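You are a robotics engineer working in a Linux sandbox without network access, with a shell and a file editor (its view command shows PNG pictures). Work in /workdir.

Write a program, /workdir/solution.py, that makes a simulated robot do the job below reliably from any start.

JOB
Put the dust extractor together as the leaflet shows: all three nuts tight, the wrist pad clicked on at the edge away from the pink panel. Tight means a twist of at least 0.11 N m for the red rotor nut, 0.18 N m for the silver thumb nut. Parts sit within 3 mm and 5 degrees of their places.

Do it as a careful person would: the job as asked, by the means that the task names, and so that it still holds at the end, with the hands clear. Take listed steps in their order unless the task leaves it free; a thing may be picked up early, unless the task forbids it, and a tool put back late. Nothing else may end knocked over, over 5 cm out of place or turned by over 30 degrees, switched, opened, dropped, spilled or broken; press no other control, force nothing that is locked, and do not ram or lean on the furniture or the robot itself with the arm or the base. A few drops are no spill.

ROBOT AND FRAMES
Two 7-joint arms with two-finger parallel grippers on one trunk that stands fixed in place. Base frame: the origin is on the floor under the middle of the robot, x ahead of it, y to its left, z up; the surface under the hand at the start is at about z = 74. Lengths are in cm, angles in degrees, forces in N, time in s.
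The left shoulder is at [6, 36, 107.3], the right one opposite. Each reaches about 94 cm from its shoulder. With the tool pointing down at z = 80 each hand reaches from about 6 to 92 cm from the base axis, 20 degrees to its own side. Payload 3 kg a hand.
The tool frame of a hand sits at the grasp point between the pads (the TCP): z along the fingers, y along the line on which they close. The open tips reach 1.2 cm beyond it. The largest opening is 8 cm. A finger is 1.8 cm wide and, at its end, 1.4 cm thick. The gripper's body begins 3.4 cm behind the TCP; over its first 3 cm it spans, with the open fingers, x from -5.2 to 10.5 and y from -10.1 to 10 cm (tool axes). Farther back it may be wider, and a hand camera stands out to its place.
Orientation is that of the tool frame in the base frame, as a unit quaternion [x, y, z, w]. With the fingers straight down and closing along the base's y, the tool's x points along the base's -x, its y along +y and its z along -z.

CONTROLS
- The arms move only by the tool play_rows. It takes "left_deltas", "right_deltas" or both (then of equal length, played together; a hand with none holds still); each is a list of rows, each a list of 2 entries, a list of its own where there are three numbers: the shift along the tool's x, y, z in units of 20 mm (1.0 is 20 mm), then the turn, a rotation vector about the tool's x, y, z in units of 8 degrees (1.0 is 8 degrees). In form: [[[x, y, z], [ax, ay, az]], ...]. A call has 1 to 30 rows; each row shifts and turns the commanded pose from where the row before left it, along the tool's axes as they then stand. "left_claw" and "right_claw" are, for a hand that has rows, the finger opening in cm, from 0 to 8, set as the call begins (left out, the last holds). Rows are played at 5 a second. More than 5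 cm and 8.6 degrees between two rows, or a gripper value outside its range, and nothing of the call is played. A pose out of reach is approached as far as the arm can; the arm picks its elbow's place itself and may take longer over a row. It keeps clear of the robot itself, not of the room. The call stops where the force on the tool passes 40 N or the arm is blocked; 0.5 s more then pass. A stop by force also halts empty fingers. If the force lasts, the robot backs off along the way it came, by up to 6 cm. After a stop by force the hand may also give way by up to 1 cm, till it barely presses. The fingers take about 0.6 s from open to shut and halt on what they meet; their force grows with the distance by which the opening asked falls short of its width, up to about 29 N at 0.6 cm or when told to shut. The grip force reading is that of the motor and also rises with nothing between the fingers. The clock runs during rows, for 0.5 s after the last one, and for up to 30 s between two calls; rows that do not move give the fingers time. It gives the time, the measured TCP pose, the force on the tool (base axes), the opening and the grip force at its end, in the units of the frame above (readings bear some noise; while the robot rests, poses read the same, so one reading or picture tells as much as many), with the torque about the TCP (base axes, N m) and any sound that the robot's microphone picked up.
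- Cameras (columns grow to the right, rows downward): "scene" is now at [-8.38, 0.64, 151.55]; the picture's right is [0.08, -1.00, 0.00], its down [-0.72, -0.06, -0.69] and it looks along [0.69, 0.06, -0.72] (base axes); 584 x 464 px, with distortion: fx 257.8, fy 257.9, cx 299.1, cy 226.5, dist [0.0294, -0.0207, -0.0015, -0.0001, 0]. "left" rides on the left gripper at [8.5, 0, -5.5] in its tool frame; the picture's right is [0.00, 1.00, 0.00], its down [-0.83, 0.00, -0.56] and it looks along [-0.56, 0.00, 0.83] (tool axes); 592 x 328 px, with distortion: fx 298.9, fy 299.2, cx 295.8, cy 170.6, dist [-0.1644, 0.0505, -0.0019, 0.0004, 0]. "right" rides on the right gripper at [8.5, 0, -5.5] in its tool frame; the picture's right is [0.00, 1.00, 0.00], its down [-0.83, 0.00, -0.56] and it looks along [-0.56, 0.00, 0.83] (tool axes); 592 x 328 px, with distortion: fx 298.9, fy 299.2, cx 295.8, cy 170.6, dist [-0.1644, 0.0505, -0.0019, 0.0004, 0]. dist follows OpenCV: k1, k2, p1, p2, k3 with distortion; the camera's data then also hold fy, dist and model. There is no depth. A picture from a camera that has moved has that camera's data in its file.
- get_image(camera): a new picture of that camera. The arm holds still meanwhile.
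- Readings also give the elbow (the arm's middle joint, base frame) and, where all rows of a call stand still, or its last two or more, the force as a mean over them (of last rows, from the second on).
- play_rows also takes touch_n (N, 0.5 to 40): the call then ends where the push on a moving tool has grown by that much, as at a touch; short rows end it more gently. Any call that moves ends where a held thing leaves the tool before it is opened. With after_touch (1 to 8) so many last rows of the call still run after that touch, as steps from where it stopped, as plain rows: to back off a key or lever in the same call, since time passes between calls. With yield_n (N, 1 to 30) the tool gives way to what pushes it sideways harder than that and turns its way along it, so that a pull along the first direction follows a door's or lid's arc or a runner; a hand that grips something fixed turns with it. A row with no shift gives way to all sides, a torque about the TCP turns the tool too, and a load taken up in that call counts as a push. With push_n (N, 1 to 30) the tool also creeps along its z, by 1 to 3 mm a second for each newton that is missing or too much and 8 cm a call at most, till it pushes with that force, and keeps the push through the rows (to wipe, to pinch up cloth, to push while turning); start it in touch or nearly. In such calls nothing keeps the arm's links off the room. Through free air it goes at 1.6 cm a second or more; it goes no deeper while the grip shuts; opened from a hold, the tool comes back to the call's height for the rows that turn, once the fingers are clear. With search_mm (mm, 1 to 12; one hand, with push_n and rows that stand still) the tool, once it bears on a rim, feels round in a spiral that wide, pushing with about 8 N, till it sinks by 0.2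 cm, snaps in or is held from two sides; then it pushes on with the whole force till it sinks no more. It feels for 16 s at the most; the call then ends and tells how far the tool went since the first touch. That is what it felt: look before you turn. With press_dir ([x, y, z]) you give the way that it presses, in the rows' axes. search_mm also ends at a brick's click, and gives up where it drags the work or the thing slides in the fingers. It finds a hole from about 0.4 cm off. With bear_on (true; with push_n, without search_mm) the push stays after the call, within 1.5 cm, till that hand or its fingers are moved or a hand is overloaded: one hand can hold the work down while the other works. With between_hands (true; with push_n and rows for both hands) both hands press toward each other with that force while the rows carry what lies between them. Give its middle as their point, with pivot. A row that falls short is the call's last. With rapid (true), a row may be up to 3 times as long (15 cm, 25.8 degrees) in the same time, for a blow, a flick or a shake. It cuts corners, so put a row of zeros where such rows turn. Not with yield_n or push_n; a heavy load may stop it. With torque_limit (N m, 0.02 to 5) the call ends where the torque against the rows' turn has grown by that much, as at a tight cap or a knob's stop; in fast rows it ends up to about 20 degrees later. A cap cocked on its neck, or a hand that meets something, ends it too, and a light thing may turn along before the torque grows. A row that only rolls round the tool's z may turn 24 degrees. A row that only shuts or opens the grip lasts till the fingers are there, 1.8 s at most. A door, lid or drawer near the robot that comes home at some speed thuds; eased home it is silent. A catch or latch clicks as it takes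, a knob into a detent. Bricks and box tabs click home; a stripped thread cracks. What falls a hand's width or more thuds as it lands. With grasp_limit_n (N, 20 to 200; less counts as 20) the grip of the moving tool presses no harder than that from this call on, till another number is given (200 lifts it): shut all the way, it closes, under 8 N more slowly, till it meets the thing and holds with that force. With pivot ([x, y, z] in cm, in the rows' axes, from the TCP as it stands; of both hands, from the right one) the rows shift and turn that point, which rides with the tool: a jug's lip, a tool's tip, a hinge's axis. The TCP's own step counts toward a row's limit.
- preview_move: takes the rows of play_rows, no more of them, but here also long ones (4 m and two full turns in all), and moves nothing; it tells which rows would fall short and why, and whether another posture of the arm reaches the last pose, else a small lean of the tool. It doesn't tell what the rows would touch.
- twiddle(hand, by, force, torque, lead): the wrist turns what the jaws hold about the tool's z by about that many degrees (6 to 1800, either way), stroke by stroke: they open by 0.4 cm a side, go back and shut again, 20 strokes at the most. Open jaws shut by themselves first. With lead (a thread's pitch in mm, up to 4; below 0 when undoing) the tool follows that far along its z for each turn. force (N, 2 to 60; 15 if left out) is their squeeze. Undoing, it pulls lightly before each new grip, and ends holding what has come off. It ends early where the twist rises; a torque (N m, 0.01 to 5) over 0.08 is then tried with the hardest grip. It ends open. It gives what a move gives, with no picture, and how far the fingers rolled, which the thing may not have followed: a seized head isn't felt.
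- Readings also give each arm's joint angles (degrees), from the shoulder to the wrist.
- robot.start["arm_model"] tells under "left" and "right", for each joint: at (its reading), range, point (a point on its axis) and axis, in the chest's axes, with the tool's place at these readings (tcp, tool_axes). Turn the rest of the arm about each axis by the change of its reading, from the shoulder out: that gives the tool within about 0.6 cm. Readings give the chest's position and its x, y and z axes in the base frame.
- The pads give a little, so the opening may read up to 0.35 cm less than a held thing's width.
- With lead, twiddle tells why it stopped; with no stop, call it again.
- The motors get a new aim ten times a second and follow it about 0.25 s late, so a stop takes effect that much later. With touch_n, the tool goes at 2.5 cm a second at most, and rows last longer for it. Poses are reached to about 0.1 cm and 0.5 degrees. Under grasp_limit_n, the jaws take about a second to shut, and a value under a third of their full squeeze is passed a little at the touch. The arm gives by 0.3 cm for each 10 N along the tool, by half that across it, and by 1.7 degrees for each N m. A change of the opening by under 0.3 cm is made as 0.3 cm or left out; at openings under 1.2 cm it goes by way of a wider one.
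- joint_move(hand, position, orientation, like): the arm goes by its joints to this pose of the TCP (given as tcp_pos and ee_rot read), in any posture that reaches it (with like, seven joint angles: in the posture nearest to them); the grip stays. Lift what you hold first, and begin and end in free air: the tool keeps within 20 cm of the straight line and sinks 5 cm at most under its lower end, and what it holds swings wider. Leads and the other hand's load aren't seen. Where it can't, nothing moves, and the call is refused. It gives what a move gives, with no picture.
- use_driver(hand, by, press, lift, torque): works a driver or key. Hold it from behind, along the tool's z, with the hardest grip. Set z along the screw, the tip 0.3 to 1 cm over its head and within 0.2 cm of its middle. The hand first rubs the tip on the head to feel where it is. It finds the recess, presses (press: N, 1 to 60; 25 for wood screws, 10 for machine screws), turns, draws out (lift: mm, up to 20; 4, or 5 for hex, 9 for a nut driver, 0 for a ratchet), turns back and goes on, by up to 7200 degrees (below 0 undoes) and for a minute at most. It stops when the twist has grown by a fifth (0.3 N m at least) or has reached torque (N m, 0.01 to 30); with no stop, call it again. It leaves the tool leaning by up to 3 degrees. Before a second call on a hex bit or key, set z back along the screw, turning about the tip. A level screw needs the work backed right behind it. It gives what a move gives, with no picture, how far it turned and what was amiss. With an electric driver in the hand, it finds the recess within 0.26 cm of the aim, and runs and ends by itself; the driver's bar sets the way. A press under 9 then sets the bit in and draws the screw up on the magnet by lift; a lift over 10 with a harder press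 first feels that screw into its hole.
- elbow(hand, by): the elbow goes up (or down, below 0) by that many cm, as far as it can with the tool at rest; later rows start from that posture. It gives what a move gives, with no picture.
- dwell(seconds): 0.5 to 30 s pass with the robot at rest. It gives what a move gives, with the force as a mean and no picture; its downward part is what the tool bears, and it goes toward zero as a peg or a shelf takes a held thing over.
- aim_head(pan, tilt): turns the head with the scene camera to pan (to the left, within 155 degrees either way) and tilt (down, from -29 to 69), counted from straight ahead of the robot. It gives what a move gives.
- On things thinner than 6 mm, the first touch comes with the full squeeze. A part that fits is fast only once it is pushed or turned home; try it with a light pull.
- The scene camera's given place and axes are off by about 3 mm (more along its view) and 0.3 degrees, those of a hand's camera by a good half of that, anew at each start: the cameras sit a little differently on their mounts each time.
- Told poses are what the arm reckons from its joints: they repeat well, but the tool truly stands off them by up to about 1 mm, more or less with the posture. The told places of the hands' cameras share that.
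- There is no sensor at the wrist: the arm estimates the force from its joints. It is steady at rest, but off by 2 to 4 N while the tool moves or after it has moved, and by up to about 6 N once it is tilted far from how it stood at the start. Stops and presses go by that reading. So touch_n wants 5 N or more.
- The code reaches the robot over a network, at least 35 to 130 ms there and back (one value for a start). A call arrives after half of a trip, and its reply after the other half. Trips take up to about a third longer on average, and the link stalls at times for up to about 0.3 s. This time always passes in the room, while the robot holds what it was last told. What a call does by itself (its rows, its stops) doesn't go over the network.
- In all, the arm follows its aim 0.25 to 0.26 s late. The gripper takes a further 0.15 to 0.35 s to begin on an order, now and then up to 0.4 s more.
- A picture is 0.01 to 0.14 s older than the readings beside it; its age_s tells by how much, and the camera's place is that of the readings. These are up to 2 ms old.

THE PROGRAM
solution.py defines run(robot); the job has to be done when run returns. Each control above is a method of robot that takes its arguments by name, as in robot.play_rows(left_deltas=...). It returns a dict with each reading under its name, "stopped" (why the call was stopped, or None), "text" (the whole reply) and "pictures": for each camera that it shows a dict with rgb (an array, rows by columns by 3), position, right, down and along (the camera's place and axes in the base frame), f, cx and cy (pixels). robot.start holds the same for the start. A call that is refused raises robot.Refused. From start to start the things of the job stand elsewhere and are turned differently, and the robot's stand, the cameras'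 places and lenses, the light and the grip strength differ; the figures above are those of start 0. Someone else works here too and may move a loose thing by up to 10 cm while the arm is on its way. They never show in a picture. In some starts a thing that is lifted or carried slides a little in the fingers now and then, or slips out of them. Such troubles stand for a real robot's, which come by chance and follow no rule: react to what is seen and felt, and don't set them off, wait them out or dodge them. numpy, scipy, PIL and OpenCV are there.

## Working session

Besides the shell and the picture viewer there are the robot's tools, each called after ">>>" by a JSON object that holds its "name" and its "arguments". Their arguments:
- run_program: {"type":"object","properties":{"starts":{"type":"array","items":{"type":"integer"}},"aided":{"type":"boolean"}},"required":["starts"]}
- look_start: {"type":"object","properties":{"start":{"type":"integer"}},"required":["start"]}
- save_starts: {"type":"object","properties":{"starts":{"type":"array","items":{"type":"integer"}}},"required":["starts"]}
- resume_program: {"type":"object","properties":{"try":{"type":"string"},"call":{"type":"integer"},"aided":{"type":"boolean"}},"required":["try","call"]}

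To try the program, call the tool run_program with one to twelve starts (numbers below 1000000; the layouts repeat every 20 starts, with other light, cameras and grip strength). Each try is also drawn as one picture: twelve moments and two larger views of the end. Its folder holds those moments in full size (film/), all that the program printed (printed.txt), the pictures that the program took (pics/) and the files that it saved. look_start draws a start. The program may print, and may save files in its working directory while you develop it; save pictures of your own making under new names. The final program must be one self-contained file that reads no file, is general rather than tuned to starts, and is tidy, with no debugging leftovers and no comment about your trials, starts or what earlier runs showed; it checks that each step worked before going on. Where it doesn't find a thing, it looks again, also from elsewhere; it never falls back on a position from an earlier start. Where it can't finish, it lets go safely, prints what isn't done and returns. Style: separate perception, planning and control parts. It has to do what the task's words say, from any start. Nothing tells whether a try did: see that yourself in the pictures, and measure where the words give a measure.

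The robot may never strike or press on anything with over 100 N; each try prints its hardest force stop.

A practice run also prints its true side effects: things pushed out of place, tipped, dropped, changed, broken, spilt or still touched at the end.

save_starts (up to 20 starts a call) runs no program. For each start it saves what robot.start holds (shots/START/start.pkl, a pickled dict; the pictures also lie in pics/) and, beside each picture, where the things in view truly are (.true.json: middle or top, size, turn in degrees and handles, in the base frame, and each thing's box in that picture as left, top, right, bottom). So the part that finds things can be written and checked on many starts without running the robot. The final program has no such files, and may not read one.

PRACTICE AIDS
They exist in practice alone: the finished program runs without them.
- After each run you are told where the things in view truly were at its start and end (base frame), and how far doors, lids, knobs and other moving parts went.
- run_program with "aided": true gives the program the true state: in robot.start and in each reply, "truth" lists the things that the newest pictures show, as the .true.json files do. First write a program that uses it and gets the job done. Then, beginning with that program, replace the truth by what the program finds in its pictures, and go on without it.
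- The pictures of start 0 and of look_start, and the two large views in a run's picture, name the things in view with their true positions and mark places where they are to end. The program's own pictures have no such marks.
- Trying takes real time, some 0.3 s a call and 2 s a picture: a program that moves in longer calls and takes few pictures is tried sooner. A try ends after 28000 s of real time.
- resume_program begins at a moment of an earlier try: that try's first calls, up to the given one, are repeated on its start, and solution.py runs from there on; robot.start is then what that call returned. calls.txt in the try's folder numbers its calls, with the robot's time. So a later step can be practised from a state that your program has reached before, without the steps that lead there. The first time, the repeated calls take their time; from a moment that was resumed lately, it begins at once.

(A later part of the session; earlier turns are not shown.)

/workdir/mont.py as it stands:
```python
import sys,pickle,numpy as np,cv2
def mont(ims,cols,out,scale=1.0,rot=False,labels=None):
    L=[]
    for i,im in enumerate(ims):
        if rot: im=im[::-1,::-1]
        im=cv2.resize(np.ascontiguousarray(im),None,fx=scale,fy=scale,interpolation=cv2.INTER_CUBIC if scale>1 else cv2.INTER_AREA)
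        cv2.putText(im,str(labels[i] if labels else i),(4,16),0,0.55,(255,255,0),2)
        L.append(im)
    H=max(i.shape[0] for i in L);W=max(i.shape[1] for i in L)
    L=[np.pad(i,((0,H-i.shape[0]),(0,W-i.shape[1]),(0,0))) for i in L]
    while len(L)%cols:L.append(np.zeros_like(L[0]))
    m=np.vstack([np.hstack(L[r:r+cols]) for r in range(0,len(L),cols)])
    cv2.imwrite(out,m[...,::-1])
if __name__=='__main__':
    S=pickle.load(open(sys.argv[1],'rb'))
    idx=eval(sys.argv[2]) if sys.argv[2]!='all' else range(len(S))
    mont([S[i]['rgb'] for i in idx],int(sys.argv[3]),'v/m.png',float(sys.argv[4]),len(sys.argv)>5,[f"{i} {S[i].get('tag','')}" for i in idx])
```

View /workdir/v/a.png

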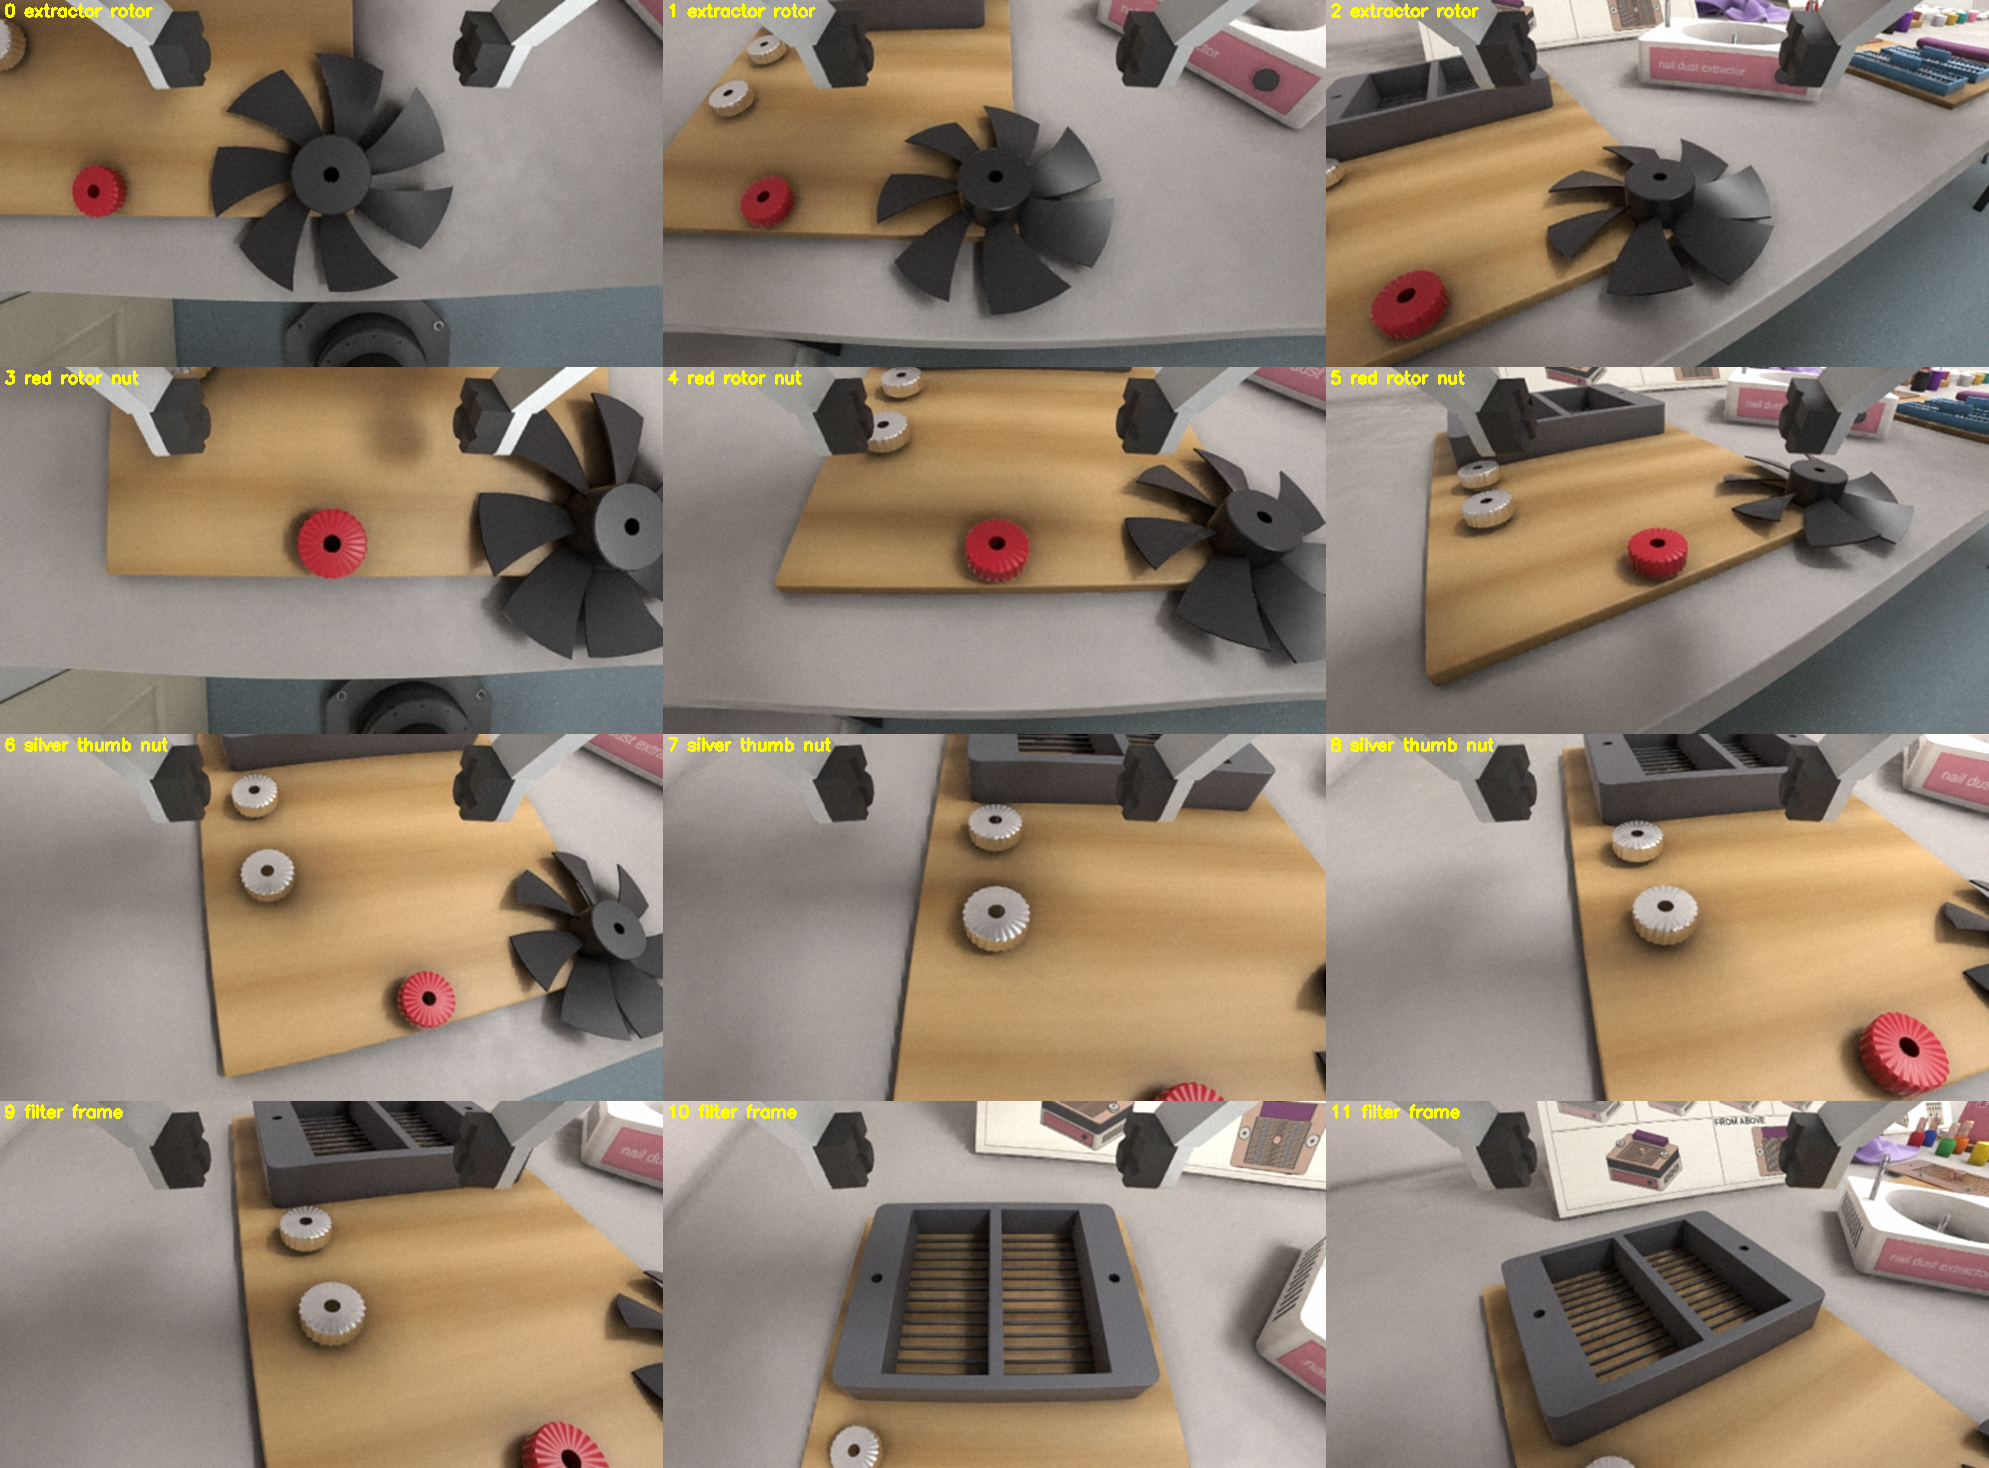

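View /workdir/v/b.png

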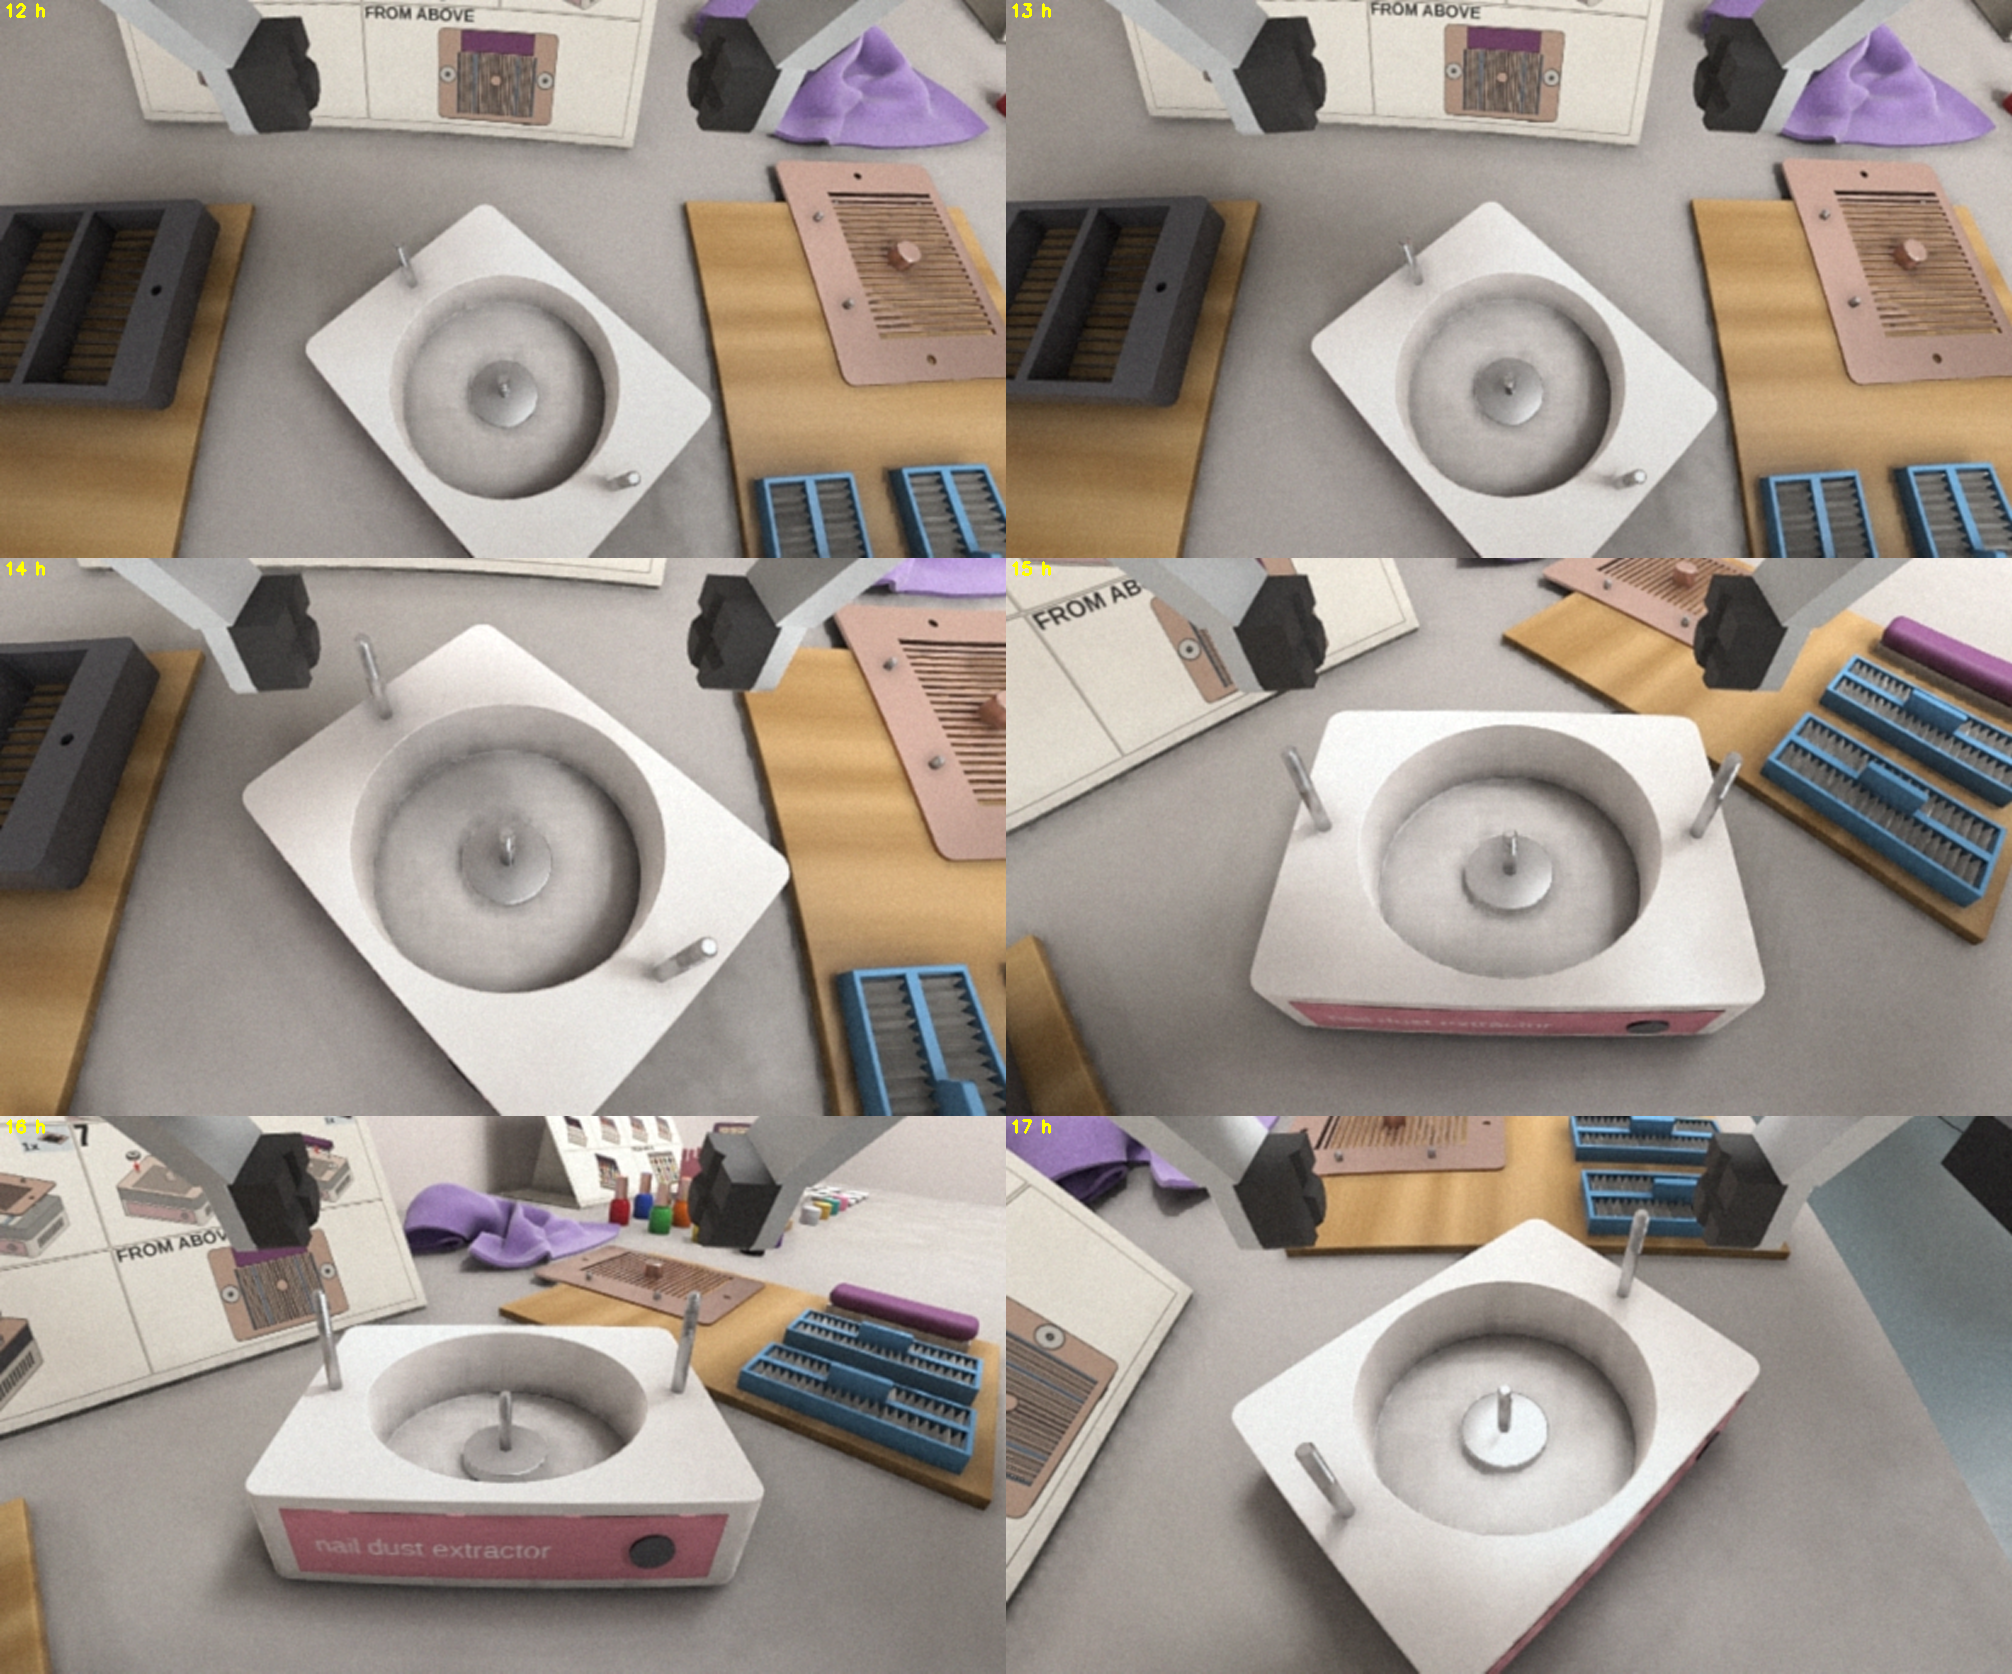

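View /workdir/v/m.png

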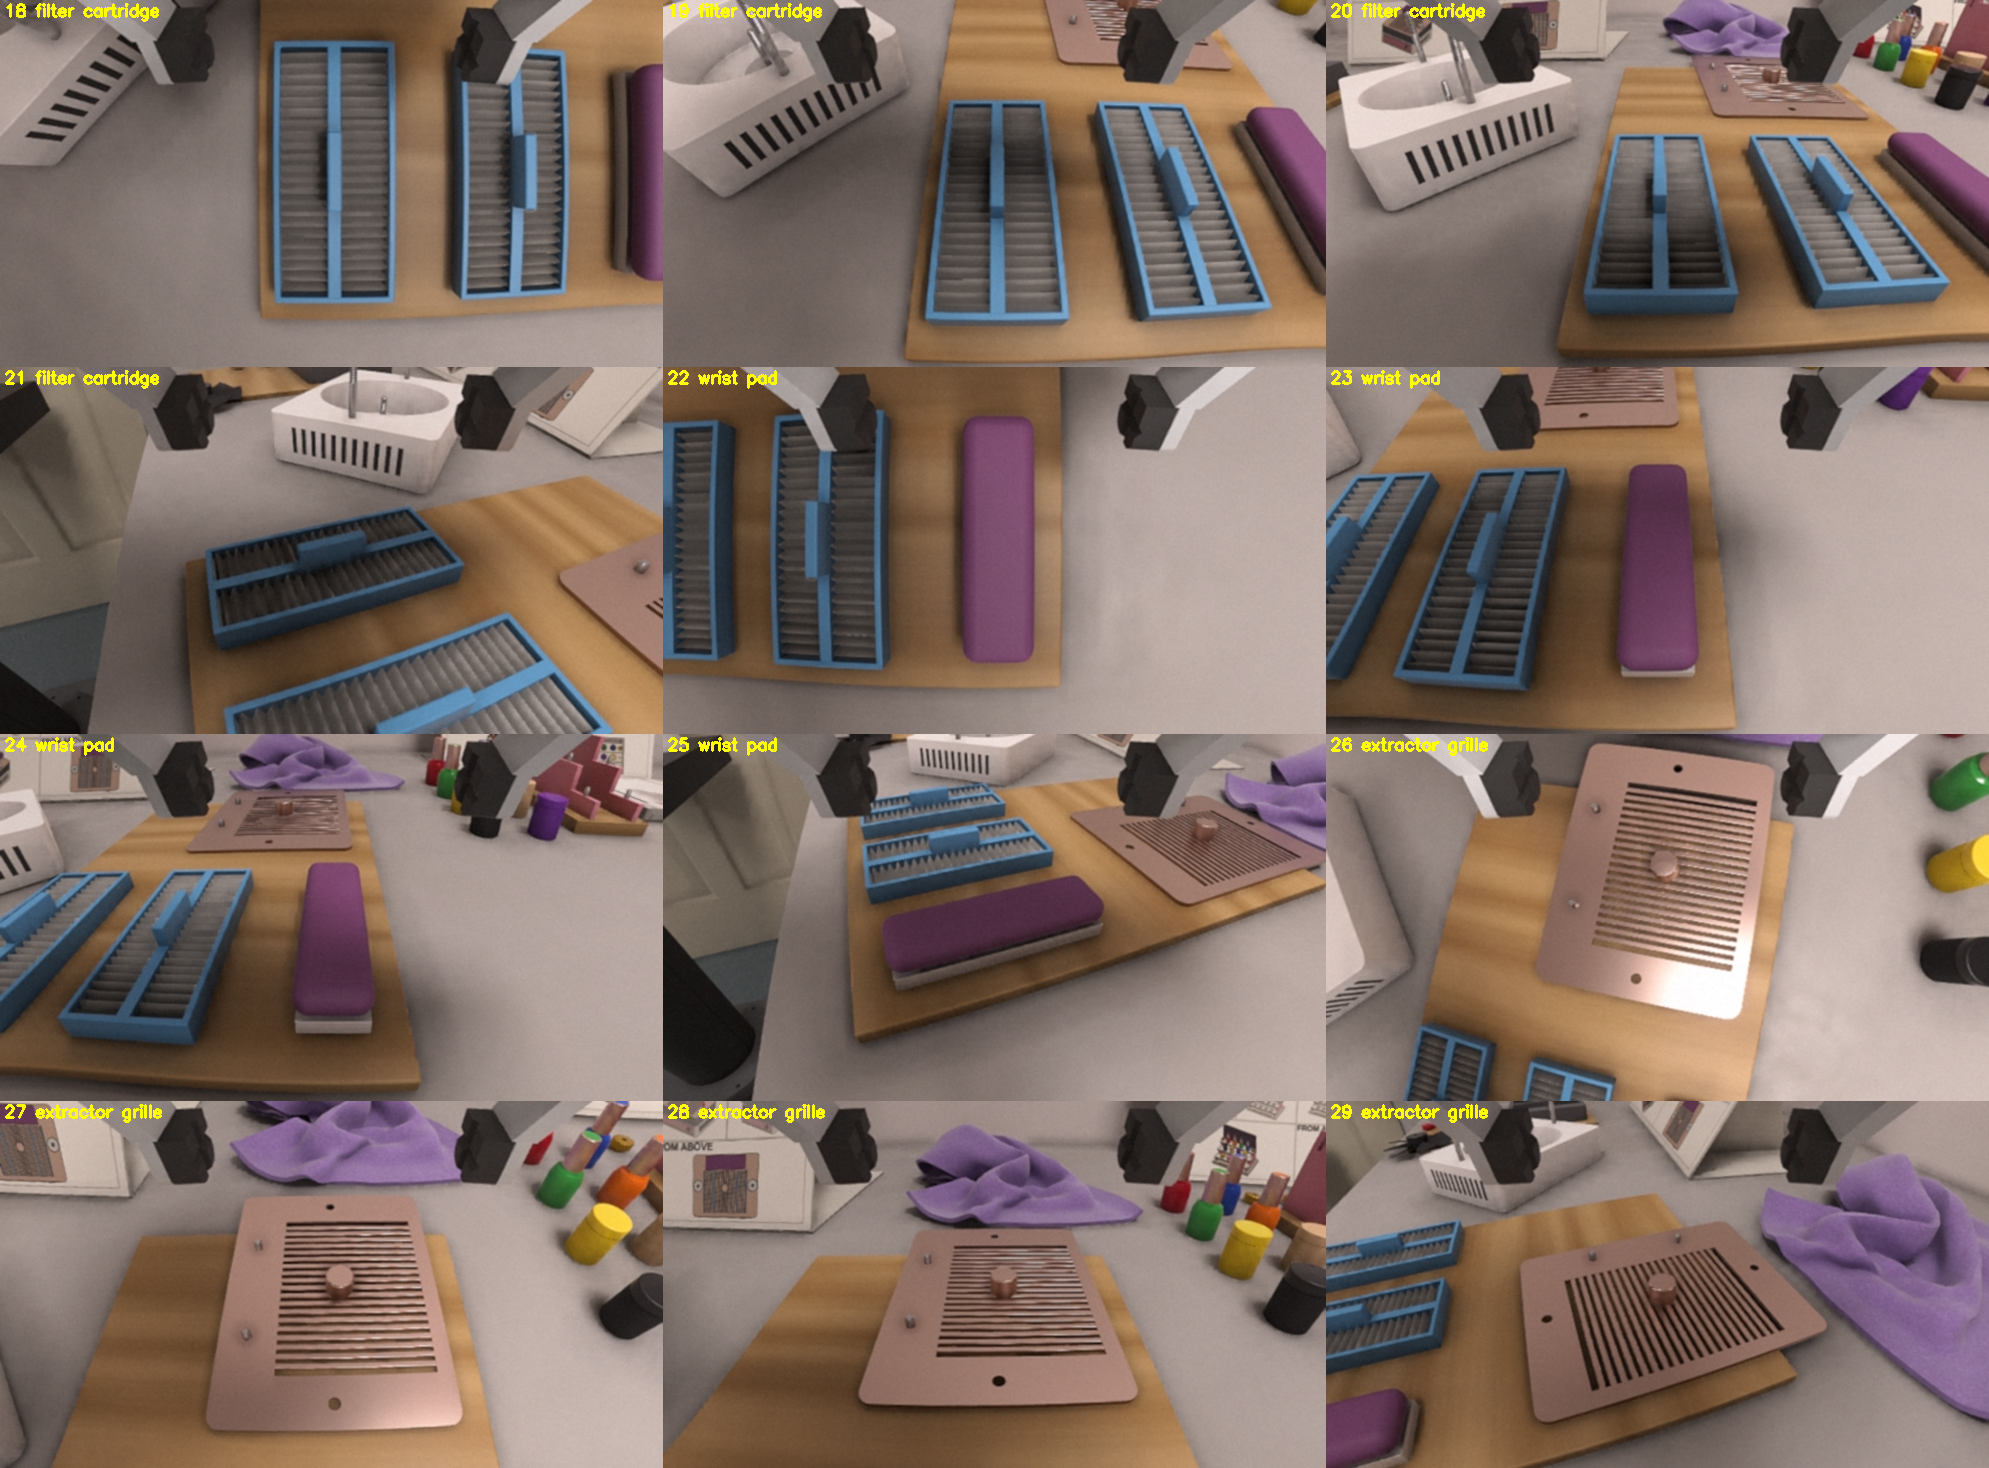

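```bash
cd /workdir; python3 -c "
import pickle
S=pickle.load(open('runs/003_start4/shots.pkl','rb'))
for i,s in enumerate(S):
    h=s['cam'];st=s['state']; print(i,h,st[h+'_tcp_pos'],st[h+'_joint angles'],st[h+'_elbow'],st.get(h+\" joints allow a turn about the tool's z of\"))
"
```

```text
0 left [54.98, 10.05, 81.43] [14.0, 40.8, 11.1, 97.7, 6.5, 73.9, 20.6] [31.6, 28.0, 125.9] [270.0, -110.0]
1 left [51.06, 10.14, 83.55] [23.2, 19.0, 6.2, 134.0, -5.5, 26.4, 34.5] [22.18, 28.1, 134.49] [280.0, -130.0]
2 left [48.35, 11.75, 83.78] [29.8, 15.9, -5.3, 150.0, -25.8, -7.1, 20.7] [20.71, 28.41, 135.4] [270.0, -180.0]
3 left [54.35, 21.51, 78.55] [2.8, 38.1, 11.7, 107.9, 1.3, 67.9, 13.7] [31.71, 33.01, 127.21] [260.0, -140.0]
4 left [51.54, 21.53, 81.17] [8.5, 18.1, 7.9, 141.6, -8.2, 19.8, 23.4] [23.19, 32.3, 134.8] [270.0, -140.0]
5 left [48.96, 22.25, 81.81] [4.1, 17.2, 6.3, 155.6, -22.9, -13.2, 3.1] [23.1, 33.91, 135.08] [270.0, -220.0]
6 left [56.46, 25.12, 83.64] [-36.1, 31.4, 46.9, 125.3, -27.3, 46.6, 16.6] [26.8, 43.69, 131.3] [250.0, -120.0]
7 left [59.17, 27.49, 81.45] [-30.2, 30.5, 36.6, 127.8, -36.2, 31.2, 34.0] [27.3, 42.7, 131.18] [260.0, -150.0]
8 left [57.97, 27.91, 81.7] [-32.9, 27.9, 35.1, 135.0, -45.4, 16.5, 26.8] [26.02, 43.29, 132.09] [250.0, -170.0]
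9 left [59.18, 27.38, 82.47] [-32.0, 28.2, 36.3, 132.2, -38.8, 21.2, 22.2] [26.21, 42.9, 131.99] [250.0, -170.0]
10 left [70.16, 20.07, 89.44] [-17.9, 37.2, 36.3, 100.9, -27.8, 50.3, 30.8] [30.7, 38.8, 128.52] [260.0, -130.0]
11 left [66.63, 23.57, 88.15] [-30.9, 30.1, 39.2, 123.7, -34.8, 17.1, 5.0] [27.0, 42.5, 131.4] [230.0, -180.0]
12 left [68.79, -9.58, 98.36] [25.5, 66.6, 33.0, 28.9, -25.5, 93.6, 40.8] [32.7, 18.3, 113.5] [250.0, -80.0]
13 left [68.77, -9.54, 98.23] [26.2, 67.6, 32.4, 26.8, -25.0, 94.6, 40.3] [32.61, 17.9, 112.9] [250.0, -80.0]
14 left [67.43, -9.61, 89.44] [17.7, 66.2, 39.3, 47.7, -30.2, 81.9, 45.3] [34.42, 21.39, 114.22] [260.0, -80.0]
15 left [65.95, -7.52, 90.01] [4.4, 55.7, 47.0, 75.5, -41.4, 65.1, 10.0] [34.71, 27.71, 120.39] [220.0, -120.0]
16 left [61.66, -3.24, 88.76] [-9.4, 41.2, 43.6, 111.1, -57.2, 20.0, 27.1] [31.91, 34.52, 127.1] [240.0, -170.0]
17 left [67.97, -6.63, 89.92] [2.8, 60.7, 51.4, 69.7, -45.4, 69.6, -36.8] [35.71, 28.09, 118.29] [180.0, -170.0]
18 right [60.53, -26.81, 81.86] [8.4, 41.1, -0.5, 94.8, 4.8, 78.5, 5.7] [32.71, -32.11, 125.69] [140.0, -250.0]
19 right [56.55, -26.78, 84.11] [12.5, 17.4, -2.1, 135.3, 1.1, 26.4, 9.4] [23.01, -32.5, 134.99] [150.0, -260.0]
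20 right [53.35, -26.79, 84.23] [33.3, 15.2, -22.8, 152.0, -11.4, -6.7, 24.1] [20.79, -30.1, 135.8] [170.0, -280.0]
21 right [55.8, -29.28, 84.47] [-59.0, 31.6, 57.6, 139.6, -31.4, 21.1, -47.7] [22.39, -49.9, 131.91] [210.0, -180.0]
22 right [60.49, -43.71, 81.75] [-34.1, 46.6, 32.8, 94.6, -24.9, 82.1, 9.2] [31.49, -47.79, 124.01] [120.0, -240.0]
23 right [56.67, -43.89, 83.97] [-51.0, 23.2, 39.3, 134.1, -29.4, 30.1, 11.8] [21.61, -46.9, 133.8] [170.0, -240.0]
24 right [53.33, -43.86, 84.26] [-36.6, 16.6, 15.3, 147.3, -56.1, -4.6, 33.7] [20.59, -44.2, 135.31] [190.0, -260.0]
25 right [55.73, -46.2, 84.37] [-87.1, 46.7, 66.8, 133.4, -47.7, 36.9, -56.0] [14.83, -60.81, 126.62] [220.0, -160.0]
26 right [76.47, -39.44, 88.4] [-10.8, 76.3, 36.3, 24.4, -34.7, 110.0, -9.5] [38.61, -37.18, 108.3] [130.0, -200.0]
27 right [73.52, -38.27, 88.24] [-41.5, 46.6, 47.9, 96.0, -41.2, 55.4, 21.7] [30.07, -49.18, 125.0] [150.0, -240.0]
28 right [68.85, -38.22, 86.87] [-46.5, 35.1, 41.6, 119.6, -57.9, 20.7, 38.2] [26.02, -49.11, 129.6] [170.0, -250.0]
29 right [74.63, -44.88, 87.57] [-59.5, 62.1, 63.1, 93.2, -45.6, 55.2, -57.9] [27.39, -57.79, 118.81] [210.0, -160.0]
```

View /workdir/runs/003_start4/film.png

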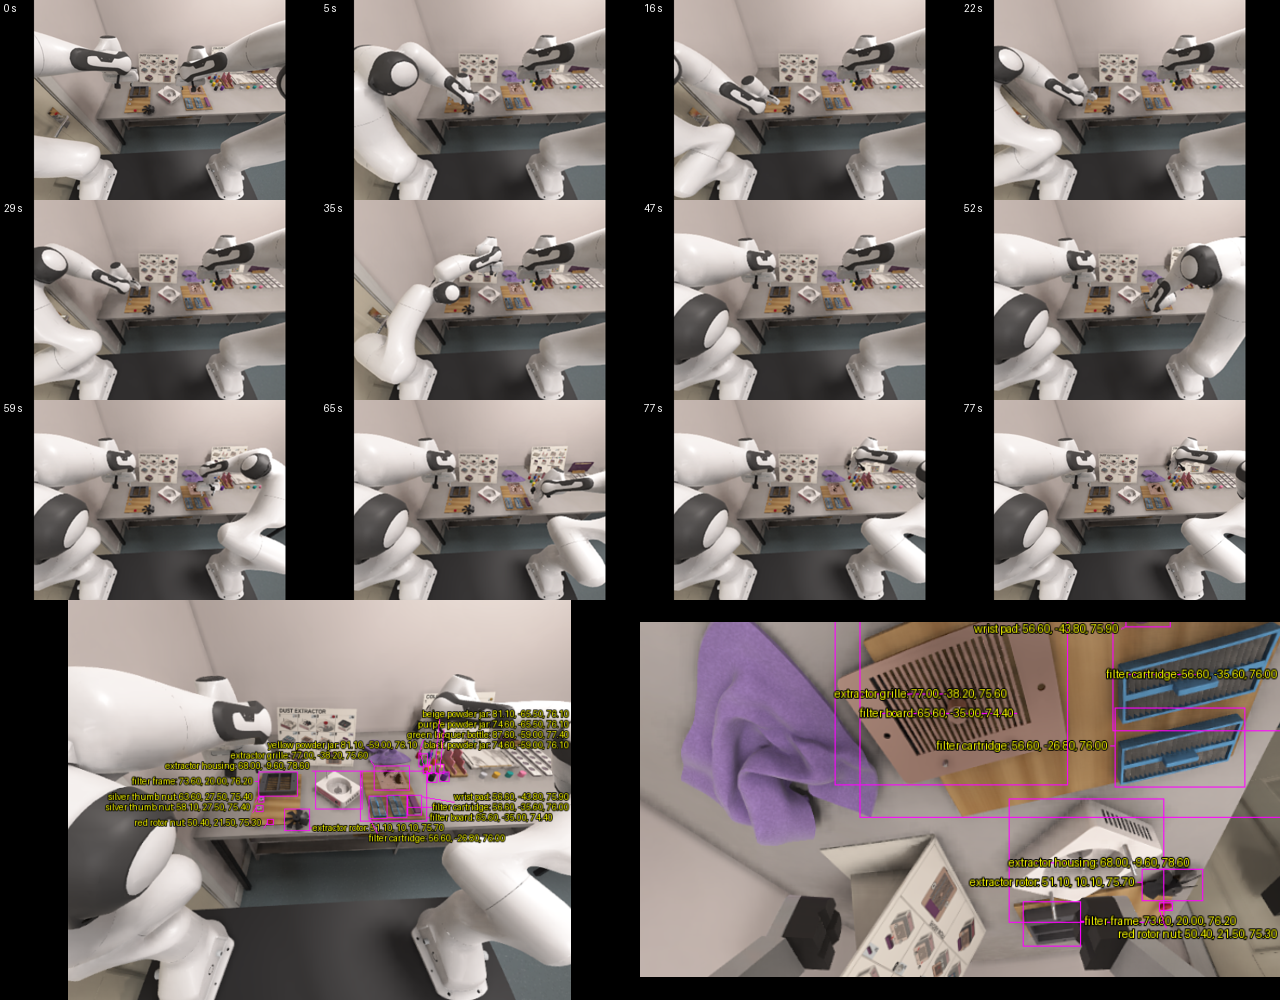

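```bash
cd /workdir; cat > geo.py <<'E'
import numpy as np, cv2, pickle
def proj(p,P):
    P=np.asarray(P,float); d=P-p['position']
    z=d@p['along']; x=d@p['right']/z; y=d@p['down']/z
    k1,k2,p1,p2,k3=p['dist']; r2=x*x+y*y; k=1+k1*r2+k2*r2*r2+k3*r2**3
    xd=x*k+2*p1*x*y+p2*(r2+2*x*x); yd=y*k+p1*(r2+2*y*y)+2*p2*x*y
    return np.stack([p['f']*xd+p['cx'],p['fy']*yd+p['cy']],-1)
def frame(c,yaw):
    a=np.radians(yaw); return np.array([[np.cos(a),-np.sin(a),0],[np.sin(a),np.cos(a),0],[0,0,1]]),np.array(c,float)
def ortho(p,o,u,v,ur,vr,res=0.025,grid=True):
    us=np.arange(ur[0],ur[1],res); vs=np.arange(vr[1],vr[0],-res)
    P=np.array(o)+us[None,:,None]*np.array(u)+vs[:,None,None]*np.array(v)
    uv=proj(p,P).astype(np.float32)
    im=cv2.remap(p['rgb'],uv[...,0],uv[...,1],cv2.INTER_CUBIC)
    if grid:
        for a in range(int(np.ceil(ur[0])),int(ur[1])+1):
            for b in range(int(np.ceil(vr[0])),int(vr[1])+1):
                x=int(round((a-ur[0])/res)); y=int(round((vr[1]-b)/res))
                col=(0,255,0) if a and b else (255,255,0)
                cv2.drawMarker(im,(x,y),col,0,5,1)
                if b==int(np.ceil(vr[0])): cv2.putText(im,str(a),(x-4,y-5),0,0.4,(255,255,0),1)
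                if a==int(np.ceil(ur[0])): cv2.putText(im,str(b),(x+3,y+4),0,0.4,(255,255,0),1)
    return im
def top(p,c,yaw,z,hx,hy,res=0.025):
    R,_=frame(c,yaw); return ortho(p,[c[0],c[1],z],R[:,0],R[:,1],(-hx,hx),(-hy,hy),res)
E
python3 -c "
from geo import *
from mont import mont
S=pickle.load(open('runs/003_start4/shots.pkl','rb'))
c=[68.0,-9.6]; R,_=frame([0,0,0],-136)
ims=[top(S[i],c,-136,79.0,10.5,8.5) for i in (13,14,15,17)]
ims+=[ortho(S[i],c+[74],R[:,0],[0,0,1],(-10.5,10.5),(-0.5,10.5)) for i in (15,16)]
mont(ims,2,'v/m.png')
"
```

```text
(no output)
```

View /workdir/v/m.png

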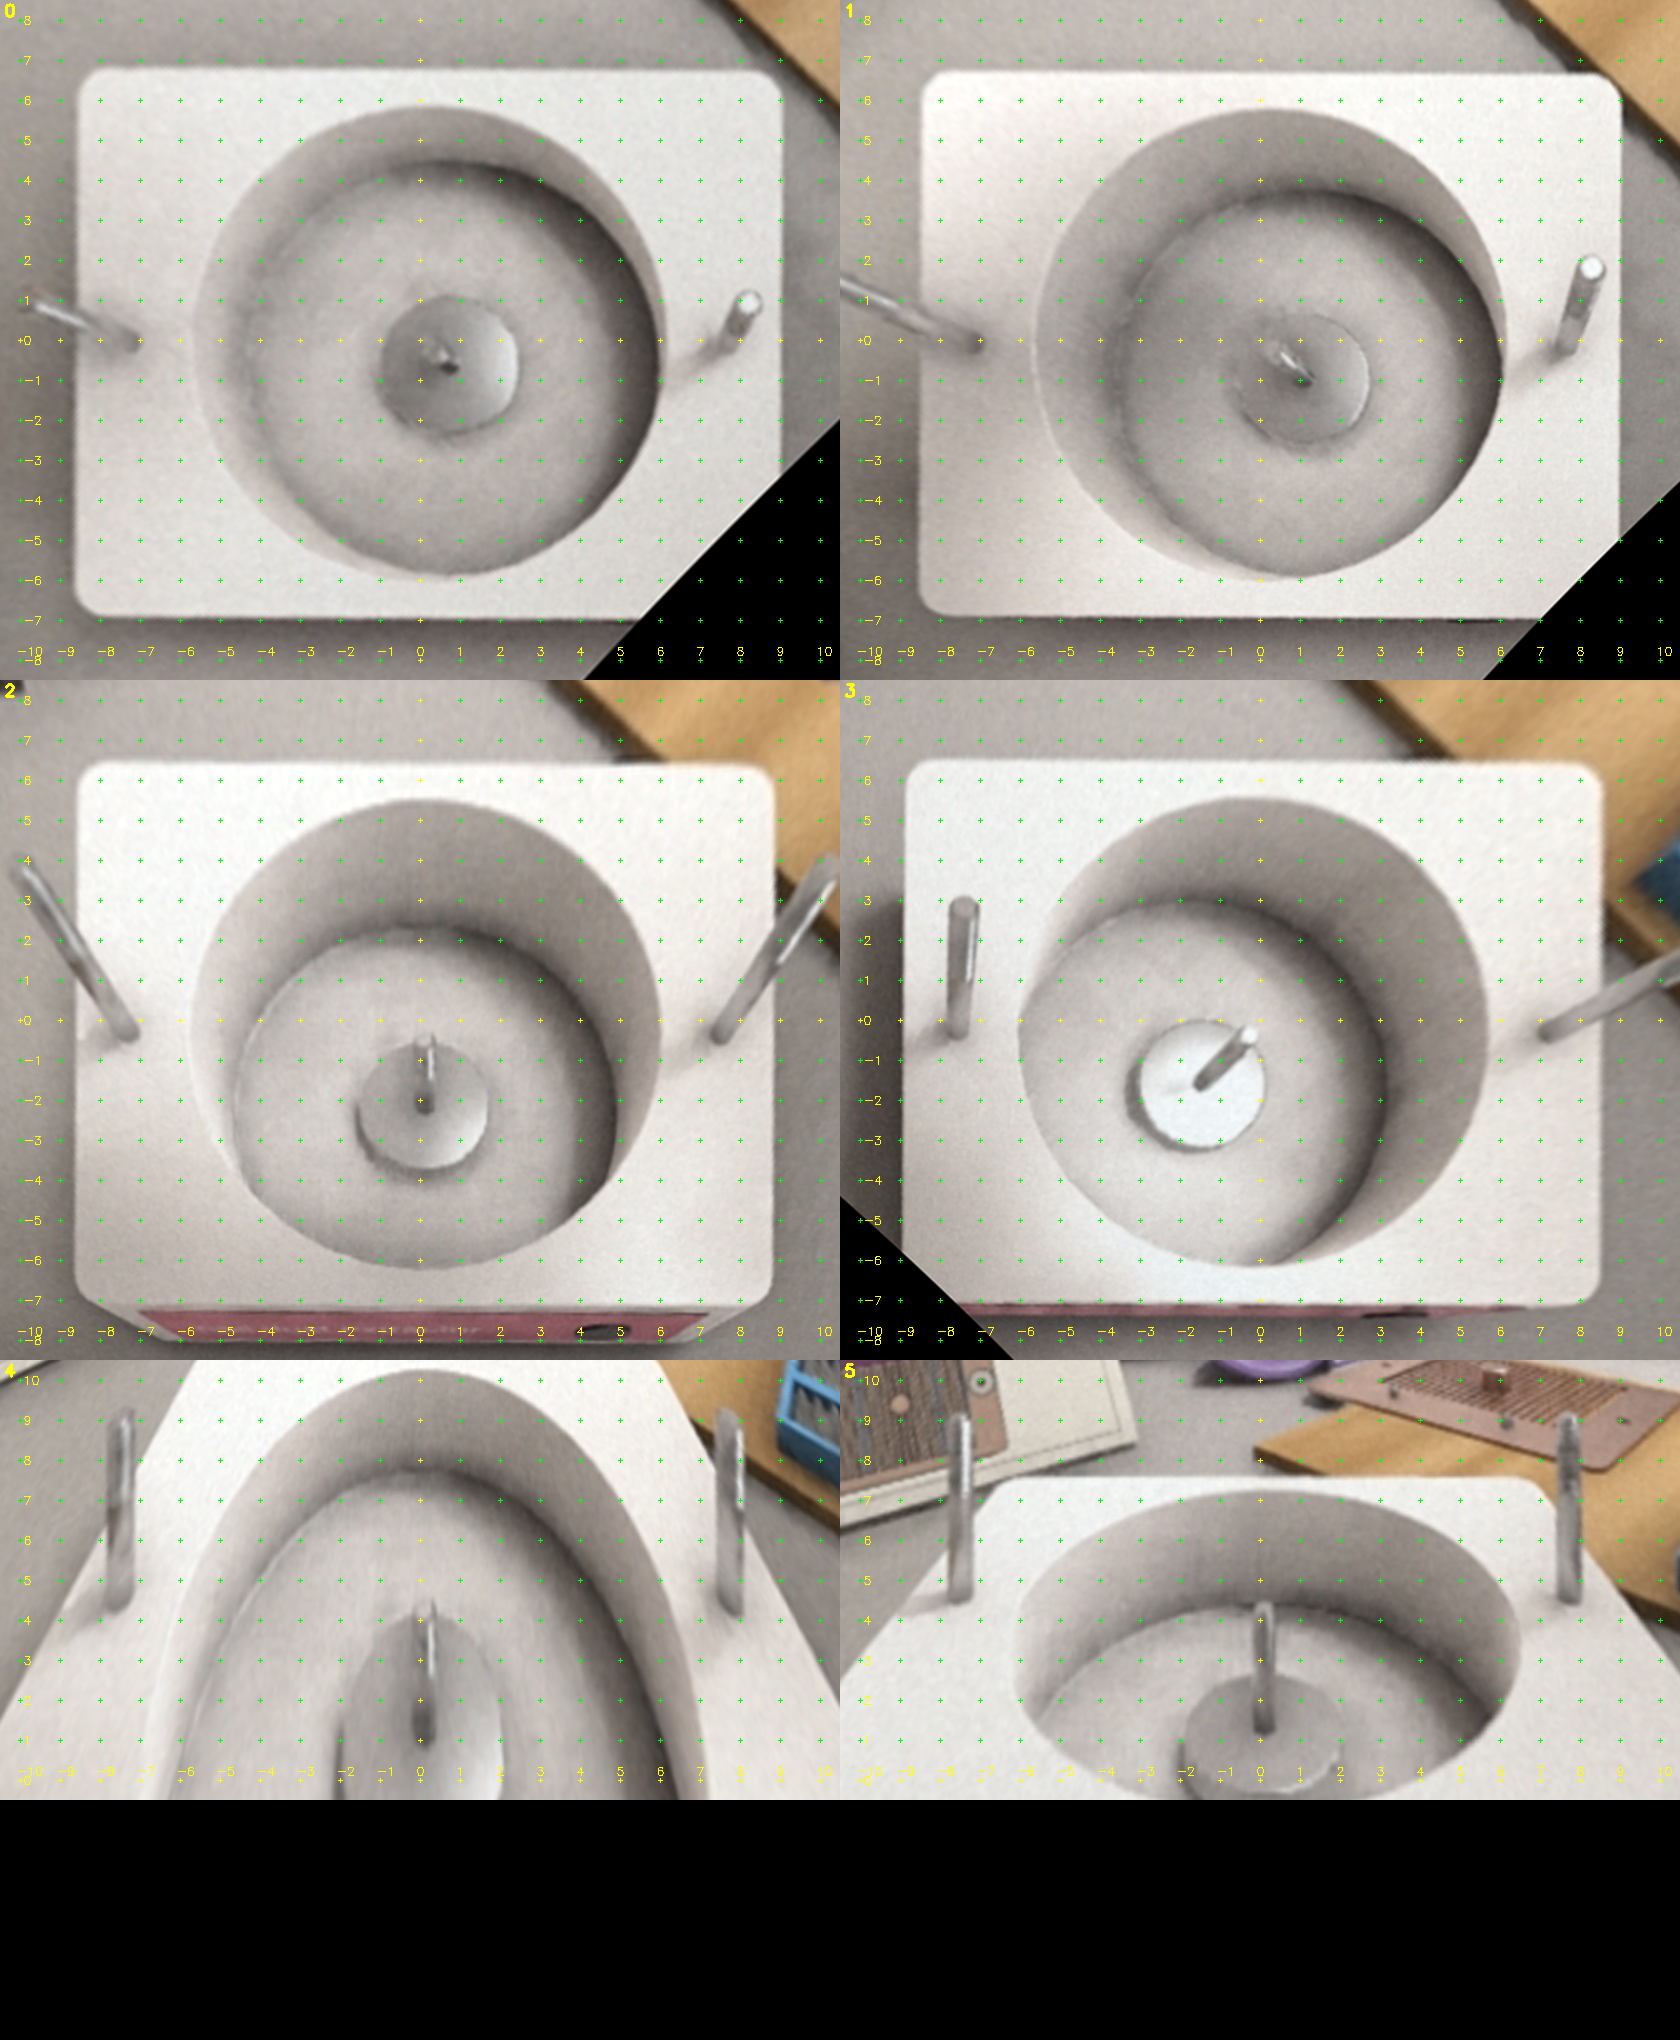

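```bash
cd /workdir; python3 -c "
from geo import *
from mont import mont
S=pickle.load(open('runs/003_start4/shots.pkl','rb'))
ims=[top(S[10],[73.6,20],-90,77.6,10,8,0.03),top(S[11],[73.6,20],-90,77.6,10,8,0.03),top(S[0],[51.1,10.1],0,76.7,6.5,6.5,0.0245),
top(S[26],[77,-38.2],1,75.1,10,8,0.03),top(S[27],[77,-38.2],1,75.1,10,8,0.03),top(S[29],[77,-38.2],1,75.1,10,8,0.03)]
mont(ims,3,'v/m.png')
ims=[top(S[18],[56.6,-26.8],0,76.2,7,3.5,0.021),top(S[19],[56.6,-26.8],0,76.2,7,3.5,0.021),ortho(S[21],[56.6,-26.8,74.8],[1,0,0],[0,0,1],(-7,7),(-2.5,4),0.021),
ortho(S[20],[50.5,-26.8,74.8],[0,-1,0],[0,0,1],(-7,7),(-2.5,4),0.021),top(S[22],[56.6,-43.8],0,76.6,7,3.5,0.021),ortho(S[25],[56.6,-45.3,74.8],[1,0,0],[0,0,1],(-7,7),(-2.5,4),0.021),
ortho(S[24],[51.2,-43.8,74.8],[0,-1,0],[0,0,1],(-7,7),(-2.5,4),0.021),ortho(S[28],[77,-38.2,74.8],[0,-1,0],[0,0,1],(-7,7),(-2.5,4),0.021),ortho(S[29],[77,-38.2+5.5,74.8],[1,0,0],[0,0,1],(-7,7),(-2.5,4),0.021)]
mont(ims,3,'v/a.png')
"
```

```text
(no output)
```

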